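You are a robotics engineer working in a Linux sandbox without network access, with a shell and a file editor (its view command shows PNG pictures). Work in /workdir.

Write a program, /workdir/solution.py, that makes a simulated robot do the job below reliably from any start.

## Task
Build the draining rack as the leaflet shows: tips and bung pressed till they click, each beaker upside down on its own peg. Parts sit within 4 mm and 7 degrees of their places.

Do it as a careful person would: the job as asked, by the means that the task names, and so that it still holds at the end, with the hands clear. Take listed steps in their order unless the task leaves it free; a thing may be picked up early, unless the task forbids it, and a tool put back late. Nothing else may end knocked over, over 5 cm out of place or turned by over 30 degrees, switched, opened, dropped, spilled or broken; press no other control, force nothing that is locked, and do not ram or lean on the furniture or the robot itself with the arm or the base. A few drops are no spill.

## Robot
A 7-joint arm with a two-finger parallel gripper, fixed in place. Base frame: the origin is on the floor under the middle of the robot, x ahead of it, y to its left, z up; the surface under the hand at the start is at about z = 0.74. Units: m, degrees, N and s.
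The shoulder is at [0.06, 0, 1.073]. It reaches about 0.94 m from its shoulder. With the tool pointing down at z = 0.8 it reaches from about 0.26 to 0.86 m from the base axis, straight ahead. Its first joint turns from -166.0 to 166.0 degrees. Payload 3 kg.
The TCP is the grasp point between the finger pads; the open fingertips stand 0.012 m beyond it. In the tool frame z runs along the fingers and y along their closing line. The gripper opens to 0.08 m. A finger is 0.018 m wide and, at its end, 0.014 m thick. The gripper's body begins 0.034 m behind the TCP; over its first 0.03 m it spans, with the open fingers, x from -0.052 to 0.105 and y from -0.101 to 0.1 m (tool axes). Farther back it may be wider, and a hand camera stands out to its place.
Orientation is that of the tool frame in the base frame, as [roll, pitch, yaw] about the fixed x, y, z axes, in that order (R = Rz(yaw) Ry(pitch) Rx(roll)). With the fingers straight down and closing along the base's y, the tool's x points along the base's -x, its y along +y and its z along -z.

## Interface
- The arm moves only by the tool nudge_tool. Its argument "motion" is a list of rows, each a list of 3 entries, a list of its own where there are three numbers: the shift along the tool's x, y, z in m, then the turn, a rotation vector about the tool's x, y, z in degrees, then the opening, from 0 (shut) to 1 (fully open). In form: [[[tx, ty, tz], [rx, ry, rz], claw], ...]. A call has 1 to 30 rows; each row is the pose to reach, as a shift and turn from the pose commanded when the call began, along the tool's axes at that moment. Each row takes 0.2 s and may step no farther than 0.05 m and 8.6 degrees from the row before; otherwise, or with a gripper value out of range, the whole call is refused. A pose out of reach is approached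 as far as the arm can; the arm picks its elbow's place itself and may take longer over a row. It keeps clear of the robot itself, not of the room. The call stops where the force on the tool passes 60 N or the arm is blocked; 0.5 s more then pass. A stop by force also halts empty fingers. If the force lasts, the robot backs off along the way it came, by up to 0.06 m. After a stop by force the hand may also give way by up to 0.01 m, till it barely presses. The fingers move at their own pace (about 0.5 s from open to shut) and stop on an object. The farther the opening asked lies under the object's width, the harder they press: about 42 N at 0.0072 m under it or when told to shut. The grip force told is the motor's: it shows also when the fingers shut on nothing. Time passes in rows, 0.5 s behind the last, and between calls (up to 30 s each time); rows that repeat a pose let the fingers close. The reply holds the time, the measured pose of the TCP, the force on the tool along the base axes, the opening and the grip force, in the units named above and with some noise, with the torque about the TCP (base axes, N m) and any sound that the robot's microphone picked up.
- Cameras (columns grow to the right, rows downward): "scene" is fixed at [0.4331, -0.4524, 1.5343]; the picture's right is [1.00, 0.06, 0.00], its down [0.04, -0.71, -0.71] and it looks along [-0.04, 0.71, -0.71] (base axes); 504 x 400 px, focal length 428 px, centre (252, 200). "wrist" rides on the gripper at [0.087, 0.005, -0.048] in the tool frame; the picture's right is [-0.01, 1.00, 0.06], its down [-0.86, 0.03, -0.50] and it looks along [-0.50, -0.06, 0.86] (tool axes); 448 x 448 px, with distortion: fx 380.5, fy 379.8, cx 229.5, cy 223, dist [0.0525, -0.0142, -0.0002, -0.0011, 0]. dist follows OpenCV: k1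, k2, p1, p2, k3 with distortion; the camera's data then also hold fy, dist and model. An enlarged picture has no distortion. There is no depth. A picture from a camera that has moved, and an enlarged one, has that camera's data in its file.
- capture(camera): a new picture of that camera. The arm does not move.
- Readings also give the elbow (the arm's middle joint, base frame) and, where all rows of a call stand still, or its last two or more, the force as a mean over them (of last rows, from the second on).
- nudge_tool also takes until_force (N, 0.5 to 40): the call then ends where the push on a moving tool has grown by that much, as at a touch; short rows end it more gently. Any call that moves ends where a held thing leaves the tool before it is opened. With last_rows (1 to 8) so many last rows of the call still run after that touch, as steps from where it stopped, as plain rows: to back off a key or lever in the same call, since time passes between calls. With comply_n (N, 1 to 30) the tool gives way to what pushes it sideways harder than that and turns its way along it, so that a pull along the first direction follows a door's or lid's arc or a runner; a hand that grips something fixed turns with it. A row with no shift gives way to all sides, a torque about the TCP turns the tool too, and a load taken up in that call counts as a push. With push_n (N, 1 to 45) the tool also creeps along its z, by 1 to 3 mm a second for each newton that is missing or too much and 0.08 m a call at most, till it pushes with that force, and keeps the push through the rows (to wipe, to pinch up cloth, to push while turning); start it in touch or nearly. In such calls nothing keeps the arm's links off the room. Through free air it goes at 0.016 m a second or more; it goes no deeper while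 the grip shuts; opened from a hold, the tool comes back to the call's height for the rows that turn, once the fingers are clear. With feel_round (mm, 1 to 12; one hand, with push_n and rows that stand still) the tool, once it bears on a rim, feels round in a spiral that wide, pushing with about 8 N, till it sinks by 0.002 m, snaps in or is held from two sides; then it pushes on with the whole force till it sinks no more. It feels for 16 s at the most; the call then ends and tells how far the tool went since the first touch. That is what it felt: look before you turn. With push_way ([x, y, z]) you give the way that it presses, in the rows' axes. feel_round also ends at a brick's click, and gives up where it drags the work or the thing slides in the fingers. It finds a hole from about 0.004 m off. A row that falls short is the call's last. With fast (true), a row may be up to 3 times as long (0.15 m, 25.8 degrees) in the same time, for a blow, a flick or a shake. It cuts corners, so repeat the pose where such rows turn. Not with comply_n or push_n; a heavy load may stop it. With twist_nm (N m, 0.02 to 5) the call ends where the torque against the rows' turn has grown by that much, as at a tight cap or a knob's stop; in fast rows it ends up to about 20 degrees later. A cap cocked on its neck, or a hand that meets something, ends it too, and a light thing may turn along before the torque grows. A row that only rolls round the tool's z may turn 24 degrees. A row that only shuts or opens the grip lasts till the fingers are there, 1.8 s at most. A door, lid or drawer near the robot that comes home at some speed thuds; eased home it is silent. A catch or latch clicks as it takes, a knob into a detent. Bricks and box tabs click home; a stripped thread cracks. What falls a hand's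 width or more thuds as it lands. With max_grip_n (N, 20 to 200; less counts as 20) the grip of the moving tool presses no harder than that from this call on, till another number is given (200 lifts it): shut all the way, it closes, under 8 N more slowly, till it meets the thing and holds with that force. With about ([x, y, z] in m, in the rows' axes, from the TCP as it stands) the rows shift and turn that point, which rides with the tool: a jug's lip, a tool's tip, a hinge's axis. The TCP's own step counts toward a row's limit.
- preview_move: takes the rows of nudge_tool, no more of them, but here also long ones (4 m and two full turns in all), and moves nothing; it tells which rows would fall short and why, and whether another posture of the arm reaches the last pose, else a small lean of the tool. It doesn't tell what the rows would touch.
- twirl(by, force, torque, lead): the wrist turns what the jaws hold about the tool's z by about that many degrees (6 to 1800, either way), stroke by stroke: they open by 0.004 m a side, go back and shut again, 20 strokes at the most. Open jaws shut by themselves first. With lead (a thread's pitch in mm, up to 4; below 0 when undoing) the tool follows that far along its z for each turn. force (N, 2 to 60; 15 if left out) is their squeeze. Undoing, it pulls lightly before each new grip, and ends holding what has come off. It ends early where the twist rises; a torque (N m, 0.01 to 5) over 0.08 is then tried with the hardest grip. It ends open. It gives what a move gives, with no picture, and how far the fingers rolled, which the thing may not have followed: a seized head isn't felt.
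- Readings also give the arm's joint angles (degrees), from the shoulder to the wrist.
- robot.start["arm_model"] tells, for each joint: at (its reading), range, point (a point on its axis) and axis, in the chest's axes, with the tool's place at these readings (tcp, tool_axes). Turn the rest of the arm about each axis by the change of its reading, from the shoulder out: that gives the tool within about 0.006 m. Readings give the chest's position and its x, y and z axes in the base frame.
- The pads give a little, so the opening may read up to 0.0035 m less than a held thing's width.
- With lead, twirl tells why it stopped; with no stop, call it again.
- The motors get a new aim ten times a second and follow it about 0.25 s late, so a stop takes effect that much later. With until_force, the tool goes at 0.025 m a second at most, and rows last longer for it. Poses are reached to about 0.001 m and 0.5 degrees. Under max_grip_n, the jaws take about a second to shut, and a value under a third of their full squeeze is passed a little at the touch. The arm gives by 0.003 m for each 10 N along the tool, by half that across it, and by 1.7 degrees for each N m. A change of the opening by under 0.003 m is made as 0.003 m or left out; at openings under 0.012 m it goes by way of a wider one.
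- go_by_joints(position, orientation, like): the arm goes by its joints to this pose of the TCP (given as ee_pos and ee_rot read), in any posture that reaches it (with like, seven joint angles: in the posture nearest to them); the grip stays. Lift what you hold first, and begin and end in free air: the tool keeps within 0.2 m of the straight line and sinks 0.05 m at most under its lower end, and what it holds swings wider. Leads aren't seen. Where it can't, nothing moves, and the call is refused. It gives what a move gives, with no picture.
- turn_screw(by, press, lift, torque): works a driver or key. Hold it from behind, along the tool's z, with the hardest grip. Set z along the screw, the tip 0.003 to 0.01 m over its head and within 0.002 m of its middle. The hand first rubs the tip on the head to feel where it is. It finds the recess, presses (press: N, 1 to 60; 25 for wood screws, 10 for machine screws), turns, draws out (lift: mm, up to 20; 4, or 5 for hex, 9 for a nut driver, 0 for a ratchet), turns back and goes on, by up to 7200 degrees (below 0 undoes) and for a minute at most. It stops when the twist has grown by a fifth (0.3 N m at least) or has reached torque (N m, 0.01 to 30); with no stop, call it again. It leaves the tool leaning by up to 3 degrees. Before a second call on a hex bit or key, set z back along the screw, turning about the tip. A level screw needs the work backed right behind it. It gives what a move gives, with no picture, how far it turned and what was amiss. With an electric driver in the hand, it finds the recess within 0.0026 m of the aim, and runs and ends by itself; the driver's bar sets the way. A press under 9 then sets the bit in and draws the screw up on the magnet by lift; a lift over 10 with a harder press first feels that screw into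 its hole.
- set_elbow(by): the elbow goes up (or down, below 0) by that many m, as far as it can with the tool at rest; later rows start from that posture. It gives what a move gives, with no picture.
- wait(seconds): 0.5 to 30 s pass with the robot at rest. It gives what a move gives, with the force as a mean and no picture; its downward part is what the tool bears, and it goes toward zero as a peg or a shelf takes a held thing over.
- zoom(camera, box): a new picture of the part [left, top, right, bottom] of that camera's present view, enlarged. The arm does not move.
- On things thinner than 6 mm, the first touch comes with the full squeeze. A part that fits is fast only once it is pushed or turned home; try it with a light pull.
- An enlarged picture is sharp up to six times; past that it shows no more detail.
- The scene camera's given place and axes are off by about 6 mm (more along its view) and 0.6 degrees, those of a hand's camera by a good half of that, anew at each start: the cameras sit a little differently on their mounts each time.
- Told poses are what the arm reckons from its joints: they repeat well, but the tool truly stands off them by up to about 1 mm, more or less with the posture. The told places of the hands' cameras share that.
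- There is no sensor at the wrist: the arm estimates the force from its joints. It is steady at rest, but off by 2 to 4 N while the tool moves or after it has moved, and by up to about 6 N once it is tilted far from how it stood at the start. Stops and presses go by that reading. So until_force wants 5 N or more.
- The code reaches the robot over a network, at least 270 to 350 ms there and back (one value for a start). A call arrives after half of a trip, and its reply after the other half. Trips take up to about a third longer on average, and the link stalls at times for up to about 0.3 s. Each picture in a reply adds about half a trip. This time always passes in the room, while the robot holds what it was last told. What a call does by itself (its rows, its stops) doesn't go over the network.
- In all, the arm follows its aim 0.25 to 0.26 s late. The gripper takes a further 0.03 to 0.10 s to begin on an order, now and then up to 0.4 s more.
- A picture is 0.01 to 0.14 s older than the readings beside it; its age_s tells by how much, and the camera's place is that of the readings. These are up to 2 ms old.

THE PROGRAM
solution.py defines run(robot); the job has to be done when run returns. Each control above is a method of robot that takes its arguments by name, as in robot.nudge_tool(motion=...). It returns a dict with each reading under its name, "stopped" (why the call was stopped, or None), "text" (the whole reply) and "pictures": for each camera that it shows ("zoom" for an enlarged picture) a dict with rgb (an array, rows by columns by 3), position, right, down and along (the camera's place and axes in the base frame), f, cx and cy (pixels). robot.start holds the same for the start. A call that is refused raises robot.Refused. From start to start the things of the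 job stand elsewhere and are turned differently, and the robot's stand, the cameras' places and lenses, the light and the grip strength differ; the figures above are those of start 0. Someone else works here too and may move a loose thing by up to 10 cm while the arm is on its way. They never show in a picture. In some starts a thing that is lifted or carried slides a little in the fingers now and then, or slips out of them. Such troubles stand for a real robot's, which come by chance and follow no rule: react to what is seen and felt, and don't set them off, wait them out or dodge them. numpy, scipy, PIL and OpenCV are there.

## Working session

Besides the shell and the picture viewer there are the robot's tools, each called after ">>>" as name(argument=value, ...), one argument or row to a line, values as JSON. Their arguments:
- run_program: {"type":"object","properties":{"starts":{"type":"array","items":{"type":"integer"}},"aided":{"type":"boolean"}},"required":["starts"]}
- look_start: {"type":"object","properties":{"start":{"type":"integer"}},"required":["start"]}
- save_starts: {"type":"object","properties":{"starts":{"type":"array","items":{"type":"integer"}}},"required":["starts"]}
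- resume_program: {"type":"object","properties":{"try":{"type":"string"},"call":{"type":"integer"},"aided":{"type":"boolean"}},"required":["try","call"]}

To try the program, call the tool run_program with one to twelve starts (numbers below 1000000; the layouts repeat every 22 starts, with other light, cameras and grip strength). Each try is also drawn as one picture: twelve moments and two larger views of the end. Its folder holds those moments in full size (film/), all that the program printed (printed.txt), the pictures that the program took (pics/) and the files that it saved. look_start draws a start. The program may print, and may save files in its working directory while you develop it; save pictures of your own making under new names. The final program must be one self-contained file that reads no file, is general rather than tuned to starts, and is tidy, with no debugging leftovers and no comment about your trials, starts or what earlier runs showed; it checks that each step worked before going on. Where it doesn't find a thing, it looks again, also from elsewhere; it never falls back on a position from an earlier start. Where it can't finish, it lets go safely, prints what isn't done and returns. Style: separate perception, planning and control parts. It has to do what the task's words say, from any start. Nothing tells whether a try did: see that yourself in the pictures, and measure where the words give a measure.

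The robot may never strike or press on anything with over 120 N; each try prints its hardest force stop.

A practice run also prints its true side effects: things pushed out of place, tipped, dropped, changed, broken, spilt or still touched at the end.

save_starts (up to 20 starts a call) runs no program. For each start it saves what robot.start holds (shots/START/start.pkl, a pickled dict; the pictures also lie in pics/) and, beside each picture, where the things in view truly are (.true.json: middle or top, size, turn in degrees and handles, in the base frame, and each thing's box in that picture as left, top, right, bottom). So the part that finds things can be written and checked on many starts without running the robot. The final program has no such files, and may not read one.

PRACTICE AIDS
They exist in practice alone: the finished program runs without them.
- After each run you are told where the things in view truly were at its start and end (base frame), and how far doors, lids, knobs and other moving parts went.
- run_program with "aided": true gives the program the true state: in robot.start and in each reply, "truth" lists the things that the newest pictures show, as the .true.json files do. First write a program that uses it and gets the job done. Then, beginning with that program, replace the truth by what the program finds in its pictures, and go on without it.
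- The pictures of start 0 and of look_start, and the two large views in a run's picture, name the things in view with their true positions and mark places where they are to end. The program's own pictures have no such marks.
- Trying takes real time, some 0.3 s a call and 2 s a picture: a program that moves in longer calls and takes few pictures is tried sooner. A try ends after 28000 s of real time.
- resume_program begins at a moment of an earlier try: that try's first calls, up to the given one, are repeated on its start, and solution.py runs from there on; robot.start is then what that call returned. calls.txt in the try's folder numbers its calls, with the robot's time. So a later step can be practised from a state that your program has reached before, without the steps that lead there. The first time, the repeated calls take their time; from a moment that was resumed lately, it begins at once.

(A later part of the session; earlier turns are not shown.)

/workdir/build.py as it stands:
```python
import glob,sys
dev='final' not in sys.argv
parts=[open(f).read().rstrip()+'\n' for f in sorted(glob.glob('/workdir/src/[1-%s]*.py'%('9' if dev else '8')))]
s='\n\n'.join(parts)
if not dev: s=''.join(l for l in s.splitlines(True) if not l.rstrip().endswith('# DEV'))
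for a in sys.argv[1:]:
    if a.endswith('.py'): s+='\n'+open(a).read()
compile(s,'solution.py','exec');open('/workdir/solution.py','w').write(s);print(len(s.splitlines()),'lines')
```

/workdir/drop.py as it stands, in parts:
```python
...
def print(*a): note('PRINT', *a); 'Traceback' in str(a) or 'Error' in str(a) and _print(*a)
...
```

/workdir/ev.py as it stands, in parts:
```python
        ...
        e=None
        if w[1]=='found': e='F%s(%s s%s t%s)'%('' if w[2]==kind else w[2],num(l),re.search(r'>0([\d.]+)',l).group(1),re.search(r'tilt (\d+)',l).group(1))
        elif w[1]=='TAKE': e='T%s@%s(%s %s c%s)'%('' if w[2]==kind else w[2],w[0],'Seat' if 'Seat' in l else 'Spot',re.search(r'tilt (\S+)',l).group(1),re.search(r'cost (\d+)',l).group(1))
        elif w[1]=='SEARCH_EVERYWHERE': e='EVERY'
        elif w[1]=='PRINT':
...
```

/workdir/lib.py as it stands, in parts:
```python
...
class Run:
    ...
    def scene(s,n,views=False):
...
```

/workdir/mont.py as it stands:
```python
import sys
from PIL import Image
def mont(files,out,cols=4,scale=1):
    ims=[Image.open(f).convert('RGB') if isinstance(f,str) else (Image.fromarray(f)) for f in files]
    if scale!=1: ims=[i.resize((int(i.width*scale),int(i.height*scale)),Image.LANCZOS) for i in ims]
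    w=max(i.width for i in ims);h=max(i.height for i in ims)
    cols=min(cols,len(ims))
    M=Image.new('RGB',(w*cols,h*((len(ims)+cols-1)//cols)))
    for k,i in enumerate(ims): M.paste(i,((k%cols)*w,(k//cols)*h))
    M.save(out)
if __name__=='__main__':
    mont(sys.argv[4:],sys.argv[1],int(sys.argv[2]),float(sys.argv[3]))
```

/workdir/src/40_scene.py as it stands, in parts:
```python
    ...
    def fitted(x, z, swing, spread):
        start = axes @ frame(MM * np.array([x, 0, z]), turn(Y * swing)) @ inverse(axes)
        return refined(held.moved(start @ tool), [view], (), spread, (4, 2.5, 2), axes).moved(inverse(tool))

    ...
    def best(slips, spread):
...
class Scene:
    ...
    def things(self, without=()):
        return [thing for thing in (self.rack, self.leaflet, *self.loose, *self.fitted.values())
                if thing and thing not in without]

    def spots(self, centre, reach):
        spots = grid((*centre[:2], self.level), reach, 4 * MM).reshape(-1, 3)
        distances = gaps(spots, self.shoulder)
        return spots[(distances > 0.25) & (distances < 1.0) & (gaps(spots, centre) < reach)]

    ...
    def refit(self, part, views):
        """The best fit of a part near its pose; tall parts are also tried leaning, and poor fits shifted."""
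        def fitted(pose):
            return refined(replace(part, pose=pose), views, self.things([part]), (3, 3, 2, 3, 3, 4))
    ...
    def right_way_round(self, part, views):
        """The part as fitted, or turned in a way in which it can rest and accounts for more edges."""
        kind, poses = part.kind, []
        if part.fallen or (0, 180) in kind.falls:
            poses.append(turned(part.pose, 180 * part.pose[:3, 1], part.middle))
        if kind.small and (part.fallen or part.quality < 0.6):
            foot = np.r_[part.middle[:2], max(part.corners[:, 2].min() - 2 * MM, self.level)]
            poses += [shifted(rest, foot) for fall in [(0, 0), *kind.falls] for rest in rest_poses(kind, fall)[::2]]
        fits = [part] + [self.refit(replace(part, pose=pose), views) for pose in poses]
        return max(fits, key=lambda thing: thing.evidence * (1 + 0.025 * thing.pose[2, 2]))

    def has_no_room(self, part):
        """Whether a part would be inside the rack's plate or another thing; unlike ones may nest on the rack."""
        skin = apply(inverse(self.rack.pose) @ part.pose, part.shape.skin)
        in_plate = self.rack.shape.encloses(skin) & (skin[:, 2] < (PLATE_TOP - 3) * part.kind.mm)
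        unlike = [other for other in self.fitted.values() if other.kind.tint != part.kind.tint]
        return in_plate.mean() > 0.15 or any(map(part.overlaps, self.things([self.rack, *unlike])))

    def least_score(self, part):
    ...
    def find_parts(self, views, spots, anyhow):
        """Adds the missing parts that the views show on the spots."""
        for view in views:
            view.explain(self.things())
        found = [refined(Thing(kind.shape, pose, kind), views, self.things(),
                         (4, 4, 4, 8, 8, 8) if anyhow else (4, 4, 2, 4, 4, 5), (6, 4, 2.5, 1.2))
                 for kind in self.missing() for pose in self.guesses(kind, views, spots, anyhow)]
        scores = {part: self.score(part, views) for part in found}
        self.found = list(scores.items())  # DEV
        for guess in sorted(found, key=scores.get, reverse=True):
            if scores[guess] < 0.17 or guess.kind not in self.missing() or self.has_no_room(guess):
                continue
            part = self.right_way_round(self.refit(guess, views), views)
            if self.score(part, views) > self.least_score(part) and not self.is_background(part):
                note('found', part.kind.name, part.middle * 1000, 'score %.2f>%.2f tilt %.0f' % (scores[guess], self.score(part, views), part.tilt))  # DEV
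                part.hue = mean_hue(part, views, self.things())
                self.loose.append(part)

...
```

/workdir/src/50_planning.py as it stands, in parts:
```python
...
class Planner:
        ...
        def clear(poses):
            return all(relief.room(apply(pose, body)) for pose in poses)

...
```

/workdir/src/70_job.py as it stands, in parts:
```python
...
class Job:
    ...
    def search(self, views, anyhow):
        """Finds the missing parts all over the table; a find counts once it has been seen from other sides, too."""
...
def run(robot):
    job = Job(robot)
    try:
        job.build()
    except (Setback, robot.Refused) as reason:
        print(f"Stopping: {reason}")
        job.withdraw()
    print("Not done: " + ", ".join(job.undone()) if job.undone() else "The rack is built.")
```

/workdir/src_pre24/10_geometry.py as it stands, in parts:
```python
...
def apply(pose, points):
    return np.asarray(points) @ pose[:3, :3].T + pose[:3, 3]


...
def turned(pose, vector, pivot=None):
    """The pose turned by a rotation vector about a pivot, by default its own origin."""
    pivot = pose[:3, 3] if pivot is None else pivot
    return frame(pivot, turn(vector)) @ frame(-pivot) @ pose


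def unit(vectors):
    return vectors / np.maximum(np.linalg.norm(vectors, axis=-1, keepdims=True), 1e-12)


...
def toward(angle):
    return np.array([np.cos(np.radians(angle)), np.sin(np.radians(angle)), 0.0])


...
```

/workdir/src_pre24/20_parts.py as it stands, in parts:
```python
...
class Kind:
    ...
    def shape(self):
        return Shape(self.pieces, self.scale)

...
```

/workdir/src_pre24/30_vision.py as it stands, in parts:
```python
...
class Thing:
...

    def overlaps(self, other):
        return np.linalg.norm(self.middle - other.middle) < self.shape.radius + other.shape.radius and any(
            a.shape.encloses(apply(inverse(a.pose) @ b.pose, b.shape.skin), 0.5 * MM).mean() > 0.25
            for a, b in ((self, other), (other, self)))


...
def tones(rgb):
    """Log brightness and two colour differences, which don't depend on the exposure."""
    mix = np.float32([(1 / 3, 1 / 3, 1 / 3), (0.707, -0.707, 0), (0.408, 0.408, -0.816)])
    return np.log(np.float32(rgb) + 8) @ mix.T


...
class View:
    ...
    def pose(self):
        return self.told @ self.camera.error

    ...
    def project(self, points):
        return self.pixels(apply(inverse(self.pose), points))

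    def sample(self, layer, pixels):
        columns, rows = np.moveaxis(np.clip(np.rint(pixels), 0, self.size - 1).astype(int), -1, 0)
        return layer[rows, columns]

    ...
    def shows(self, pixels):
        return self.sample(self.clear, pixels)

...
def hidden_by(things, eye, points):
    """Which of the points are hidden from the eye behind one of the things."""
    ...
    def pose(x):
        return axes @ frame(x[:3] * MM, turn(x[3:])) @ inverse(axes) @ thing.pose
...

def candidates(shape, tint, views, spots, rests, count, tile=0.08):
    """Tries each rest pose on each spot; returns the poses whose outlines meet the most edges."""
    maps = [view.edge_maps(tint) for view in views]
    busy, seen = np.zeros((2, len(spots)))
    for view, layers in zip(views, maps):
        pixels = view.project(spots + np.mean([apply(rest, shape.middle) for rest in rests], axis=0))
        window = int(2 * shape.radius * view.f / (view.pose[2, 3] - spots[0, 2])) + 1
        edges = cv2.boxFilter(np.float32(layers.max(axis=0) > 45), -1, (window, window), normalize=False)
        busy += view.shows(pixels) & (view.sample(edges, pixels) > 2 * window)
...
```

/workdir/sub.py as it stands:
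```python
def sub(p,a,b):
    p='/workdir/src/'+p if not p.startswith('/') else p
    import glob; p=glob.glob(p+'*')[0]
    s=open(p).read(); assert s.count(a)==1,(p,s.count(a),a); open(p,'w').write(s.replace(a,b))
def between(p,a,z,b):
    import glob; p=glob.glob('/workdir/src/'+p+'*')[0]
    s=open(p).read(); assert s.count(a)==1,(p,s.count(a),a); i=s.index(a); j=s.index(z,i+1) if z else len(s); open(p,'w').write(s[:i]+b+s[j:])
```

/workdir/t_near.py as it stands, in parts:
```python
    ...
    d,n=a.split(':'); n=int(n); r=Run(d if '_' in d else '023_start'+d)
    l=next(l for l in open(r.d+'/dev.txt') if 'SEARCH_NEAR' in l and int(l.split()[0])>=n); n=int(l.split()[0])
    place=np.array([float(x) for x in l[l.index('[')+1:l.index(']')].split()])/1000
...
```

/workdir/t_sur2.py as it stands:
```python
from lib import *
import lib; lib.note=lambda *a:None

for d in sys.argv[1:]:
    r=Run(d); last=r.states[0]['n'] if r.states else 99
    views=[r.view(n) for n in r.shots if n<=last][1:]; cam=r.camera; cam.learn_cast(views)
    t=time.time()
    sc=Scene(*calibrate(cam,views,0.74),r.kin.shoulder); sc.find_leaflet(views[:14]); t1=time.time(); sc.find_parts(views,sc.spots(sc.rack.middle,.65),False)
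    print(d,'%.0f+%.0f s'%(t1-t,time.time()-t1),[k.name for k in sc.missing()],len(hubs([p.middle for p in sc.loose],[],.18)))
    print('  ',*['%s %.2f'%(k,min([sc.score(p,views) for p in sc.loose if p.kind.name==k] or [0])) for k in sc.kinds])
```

View /tmp/s.png

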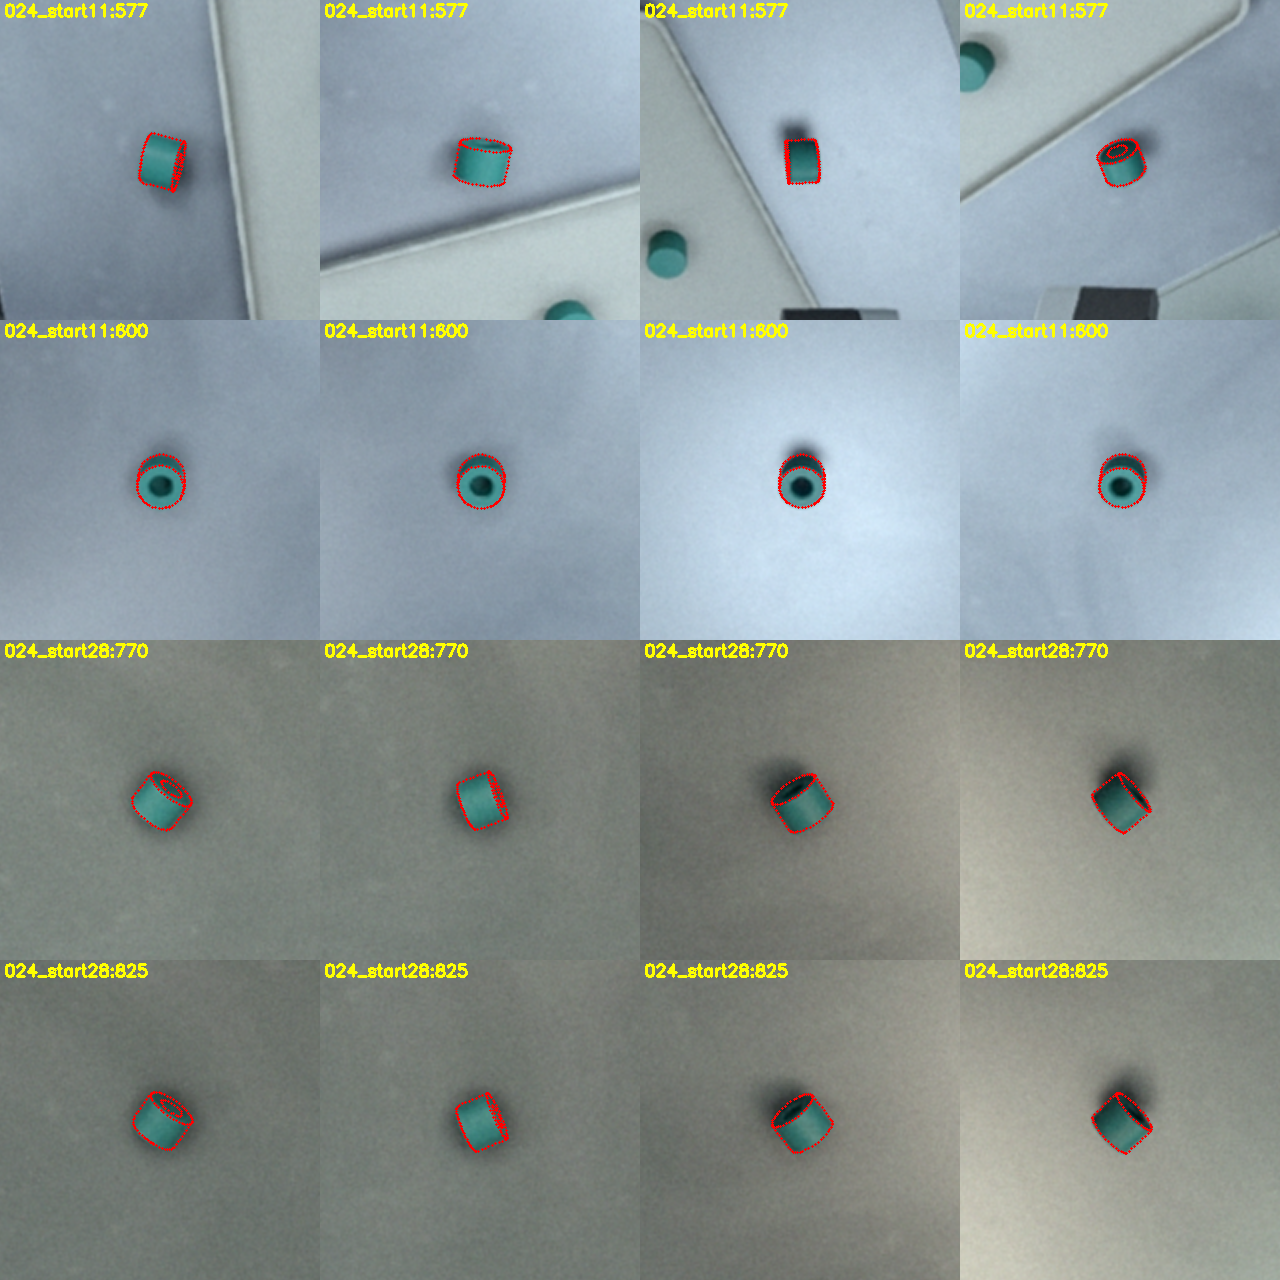

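```bash
cd /workdir && cat > /tmp/e4.py <<'EOF'
from sub import *
sub('30','''def candidates(shape''','''def shows_hole(part, height, views, others=()):
    """Above zero if the middle of the round part's end at this height is clearly darker than the ring round it."""
    total, outward = 0.0, part.pose[:3, 2] * np.sign(height - part.shape.middle[2])
    circle = np.array([toward(angle) for angle in range(0, 360, 30)]) * part.shape.high[0]
    points = apply(part.pose, np.vstack([0.15 * circle, 0.75 * circle]) + Z * height)
    for view in views:
        eye, pixels = view.pose[:3, 3], view.project(points)
        if view.shows(pixels).all() and not hidden_by(others, eye, points).any():
            middle, ring = tones(view.sample(view.rgb, pixels))[:, 0].reshape(2, -1).mean(axis=1)
            total += (ring - middle - 0.15) * max(unit(eye - part.middle) @ outward - 0.1, 0)
            HOLE.append((unit(eye - part.middle) @ outward, ring - middle))  # DEV
    return total
HOLE = []  # DEV


def candidates(shape''')
sub('40','''        return max(fits, key=lambda thing: thing.evidence * (1 + 0.025 * thing.pose[2, 2]))
''','''        best = max(fits, key=lambda thing: thing.evidence * (1 + 0.025 * thing.pose[2, 2]))
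        if kind.name == "tip":
            at_foot, at_top = (shows_hole(best, height, views, self.things()) for height in (0, kind.shape.high[2]))
            return self.refit(best.flipped(), views) if at_top > at_foot else best
        return best
''')
sub('40','poses.append(turned(part.pose, 180 * part.pose[:3, 1], part.middle))','poses.append(part.flipped().pose)')
sub('30','''    def overlaps(self''','''    def flipped(self):
        return replace(self, pose=turned(self.pose, 180 * self.pose[:3, 1], self.middle))

    def overlaps(self''')
EOF
python3 /tmp/e4.py; cat > /tmp/d.py <<'EOF'
import sys; sys.argv=['x']
from lib import *
import lib; lib.note=lambda *a:None
import re
for d in sorted(glob.glob('runs/024*'))+sorted(glob.glob('runs/023*')):
    L=open(d+'/dev.txt').read().split('\n'); r=None; s=None
    for l in L:
        if 'SEARCH_NEAR' in l: s=int(l.split()[0])
        if 'EVERYWHERE' in l: s=None
        if 'found tip' in l and s and int(re.search(r'tilt (\d+)',l).group(1))>30 or ('found tip' in l and s and '024_start11' in d and s<620):
            r=r or Run(d); n=int(l.split()[0]); pos=np.array([float(x) for x in l[l.index('[')+1:l.index(']')].split()])/1000
            sc=r.scene(n); ps=[p for p in sc.loose if np.linalg.norm(p.middle-pos)<0.002]
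            if not ps: continue
            p=ps[0]; views=[r.view(m) for m in r.shots if s<m<=n]; o=[]
            for h in 0,p.shape.high[2]:
                HOLE.clear(); t=shows_hole(p,h,views,sc.things([p])); o.append('%.2f '%t+' '.join('(%.1f %.2f)'%x for x in HOLE if x[0]>.1))
            print(d[5:],n,'t%.0f'%p.tilt,' | '.join(o))
EOF
python3 /tmp/d.py
```

```text
024_start11 587 t89 -0.03 (0.2 0.13) (0.5 0.07) | -0.01 (0.2 0.06)
024_start11 612 t1 0.00  | 3.36 (0.9 0.88) (0.9 0.98) (0.9 1.50) (0.9 1.38)
024_start12 772 t176 3.98 (1.0 0.99) (0.9 1.19) (0.9 1.78) (0.9 1.66) | 0.00 
024_start12 798 t90 0.13 (0.3 0.51) (0.3 0.47) | -0.03 (0.4 0.09) (0.3 0.07)
024_start28 756 t179 3.77 (1.0 1.13) (0.9 1.60) (0.8 1.60) (0.8 1.16) | 0.00 
024_start28 785 t90 -0.01 (0.4 0.10) (0.2 0.14) | 0.05 (0.3 0.27) (0.2 0.43)
024_start28 810 t178 4.35 (0.9 1.10) (0.9 1.12) (0.9 1.74) (0.9 2.00) | 0.00 
024_start28 837 t91 -0.04 (0.3 0.02) (0.2 0.04) | 0.06 (0.3 0.29) (0.2 0.34)
024_start28 862 t179 4.08 (0.9 1.07) (0.9 1.09) (0.9 1.62) (0.9 1.85) | 0.00 
024_start28 889 t90 0.15 (0.3 0.59) (0.2 0.51) | -0.03 (0.3 0.05) (0.2 0.05)
024_start29 603 t88 0.18 (0.1 0.35) (0.3 0.69) (0.2 0.52) | -0.00 (0.2 0.13)
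024_start29 631 t92 -0.01 (0.3 0.09) | 0.03 (0.4 0.28) (0.1 0.04)
023_start0 460 t88 0.00  | 0.00 
023_start0 494 t90 0.00  | 0.00 (0.2 0.22)
023_start0 503 t91 0.00  | 0.00 (0.2 0.22)
023_start0 512 t91 0.00  | 0.00 (0.2 0.20)
023_start0 521 t91 0.00  | 0.01 (0.2 0.32)
023_start0 530 t91 0.00  | 0.00 (0.2 0.20)
023_start0 539 t91 0.00  | 0.00 (0.2 0.17)
023_start10 612 t90 0.23 (0.4 0.75) (0.2 0.50) | -0.02 (0.3 0.03)
023_start2 580 t89 -0.05 (0.4 -0.02) | 0.05 (0.4 0.34)
023_start2 697 t89 -0.05 (0.4 0.00) | 0.07 (0.4 0.39)
023_start2 706 t90 -0.05 (0.4 -0.01) | 0.06 (0.4 0.36)
023_start2 716 t90 -0.06 (0.4 -0.03) | 0.05 (0.4 0.33)
023_start2 725 t89 -0.04 (0.4 0.00) | 0.04 (0.4 0.29)
023_start2 735 t90 -0.04 (0.4 0.01) | 0.05 (0.4 0.30)
023_start2 744 t89 -0.05 (0.4 -0.02) | 0.06 (0.4 0.36)
023_start4 957 t90 -0.00 (0.4 0.16) (0.2 0.09) | -0.05 (0.3 0.05) (0.3 0.00)
023_start4 966 t90 -0.00 (0.4 0.20) (0.2 -0.02) | -0.05 (0.3 0.05) (0.3 0.03)
023_start4 975 t91 0.00 (0.4 0.20) (0.2 0.03) | -0.06 (0.3 0.04) (0.3 0.00)
023_start4 984 t91 0.01 (0.4 0.23) (0.2 0.02) | -0.04 (0.3 0.08) (0.3 0.02)
023_start4 993 t91 0.01 (0.4 0.21) (0.2 0.06) | -0.05 (0.3 0.07) (0.3 -0.02)
023_start4 1002 t90 -0.00 (0.4 0.17) (0.2 0.04) | -0.06 (0.3 0.04) (0.3 -0.02)
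023_start8 726 t177 2.61 (1.0 0.88) (0.9 1.21) (0.8 1.78) | 0.00 
023_start8 736 t179 3.07 (0.9 0.94) (0.9 0.98) (0.9 1.22) (0.9 1.24) | 0.00 
023_start8 745 t179 2.93 (0.9 0.85) (0.9 1.00) (0.9 1.18) (0.9 1.17) | 0.00 
023_start8 755 t179 2.96 (0.9 0.85) (0.9 0.99) (0.9 1.22) (0.9 1.19) | 0.00 
023_start8 764 t179 2.96 (0.9 0.88) (0.9 1.01) (0.9 1.15) (0.9 1.20) | 0.00 
023_start8 774 t179 3.01 (0.9 0.91) (0.9 0.99) (0.9 1.22) (0.9 1.18) | 0.00 
```

```bash
cd /workdir && cat > /tmp/e5.py <<'EOF'
from sub import *
sub('30','''            HOLE.append((unit(eye - part.middle) @ outward, ring - middle))  # DEV
''','')
sub('30','''HOLE = []  # DEV
''','')
sub('40','''        unlike = [other for other in self.fitted.values() if other.kind.tint != part.kind.tint]
''','''        unlike = [other for other in self.fitted.values()
                  if other.kind.tint != part.kind.tint and {other.kind.name, part.kind.name} != {"pot", "beaker"}]
''')
sub('40','''        """Adds the missing parts that the views show on the spots."""
''','''        """Adds the missing parts that the views show on the spots."""
        if not (views and len(spots)):
            return
''')
sub('70','''    except (Setback, robot.Refused) as reason:
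''','''    except Exception as reason:
        isinstance(reason, Setback) or print(traceback.format_exc()[-900:])  # DEV
''')
EOF
python3 /tmp/e5.py; python3 t_near.py 024_start11:577 024_start11:600 024_start28:770 024_start13:609 | cut -c1-200; python3 t_sur2.py 020_start47 020_start52; python3 build.py
```

```text
024_start11:577 ['tip'] 4 2s FOUND tip [ 27 535 747] t92 s0.60 | best [ 27 535 748] t89 s0.58 [ 25 534 745] t18 s0.35 [ 27 535 745] t169 s0.25
024_start11:600 ['tip'] 4 1s FOUND tip [-192  704  744] t179 s0.79 | best [-192  704  744] t179 s0.79 [-192  704  745] t1 s0.77 [-191  703  746] t86 s0.29
024_start28:770 ['tip'] 4 1s FOUND tip [ 765 -176  747] t90 s0.55 | best [ 765 -176  747] t90 s0.56 [ 766 -176  744] t16 s0.36 [ 766 -177  744] t163 s0.31
024_start13:609 ['beaker'] 4 3s FOUND | best [436 438 812] t6 s0.26X [436 437 803] t7 s0.17X [436 434 779] t177 s0.16X
020_start47 7+38 s [] 3
   dish 0.53 bung 0.65 grate 0.66 hoop 0.41 pot 0.51 insert 0.60 peg 0.40 tip 0.68 beaker 0.64
020_start52 7+38 s [] 2
   dish 0.56 bung 0.73 grate 0.65 hoop 0.43 pot 0.45 insert 0.62 peg 0.43 tip 0.60 beaker 0.62
2291 lines
```

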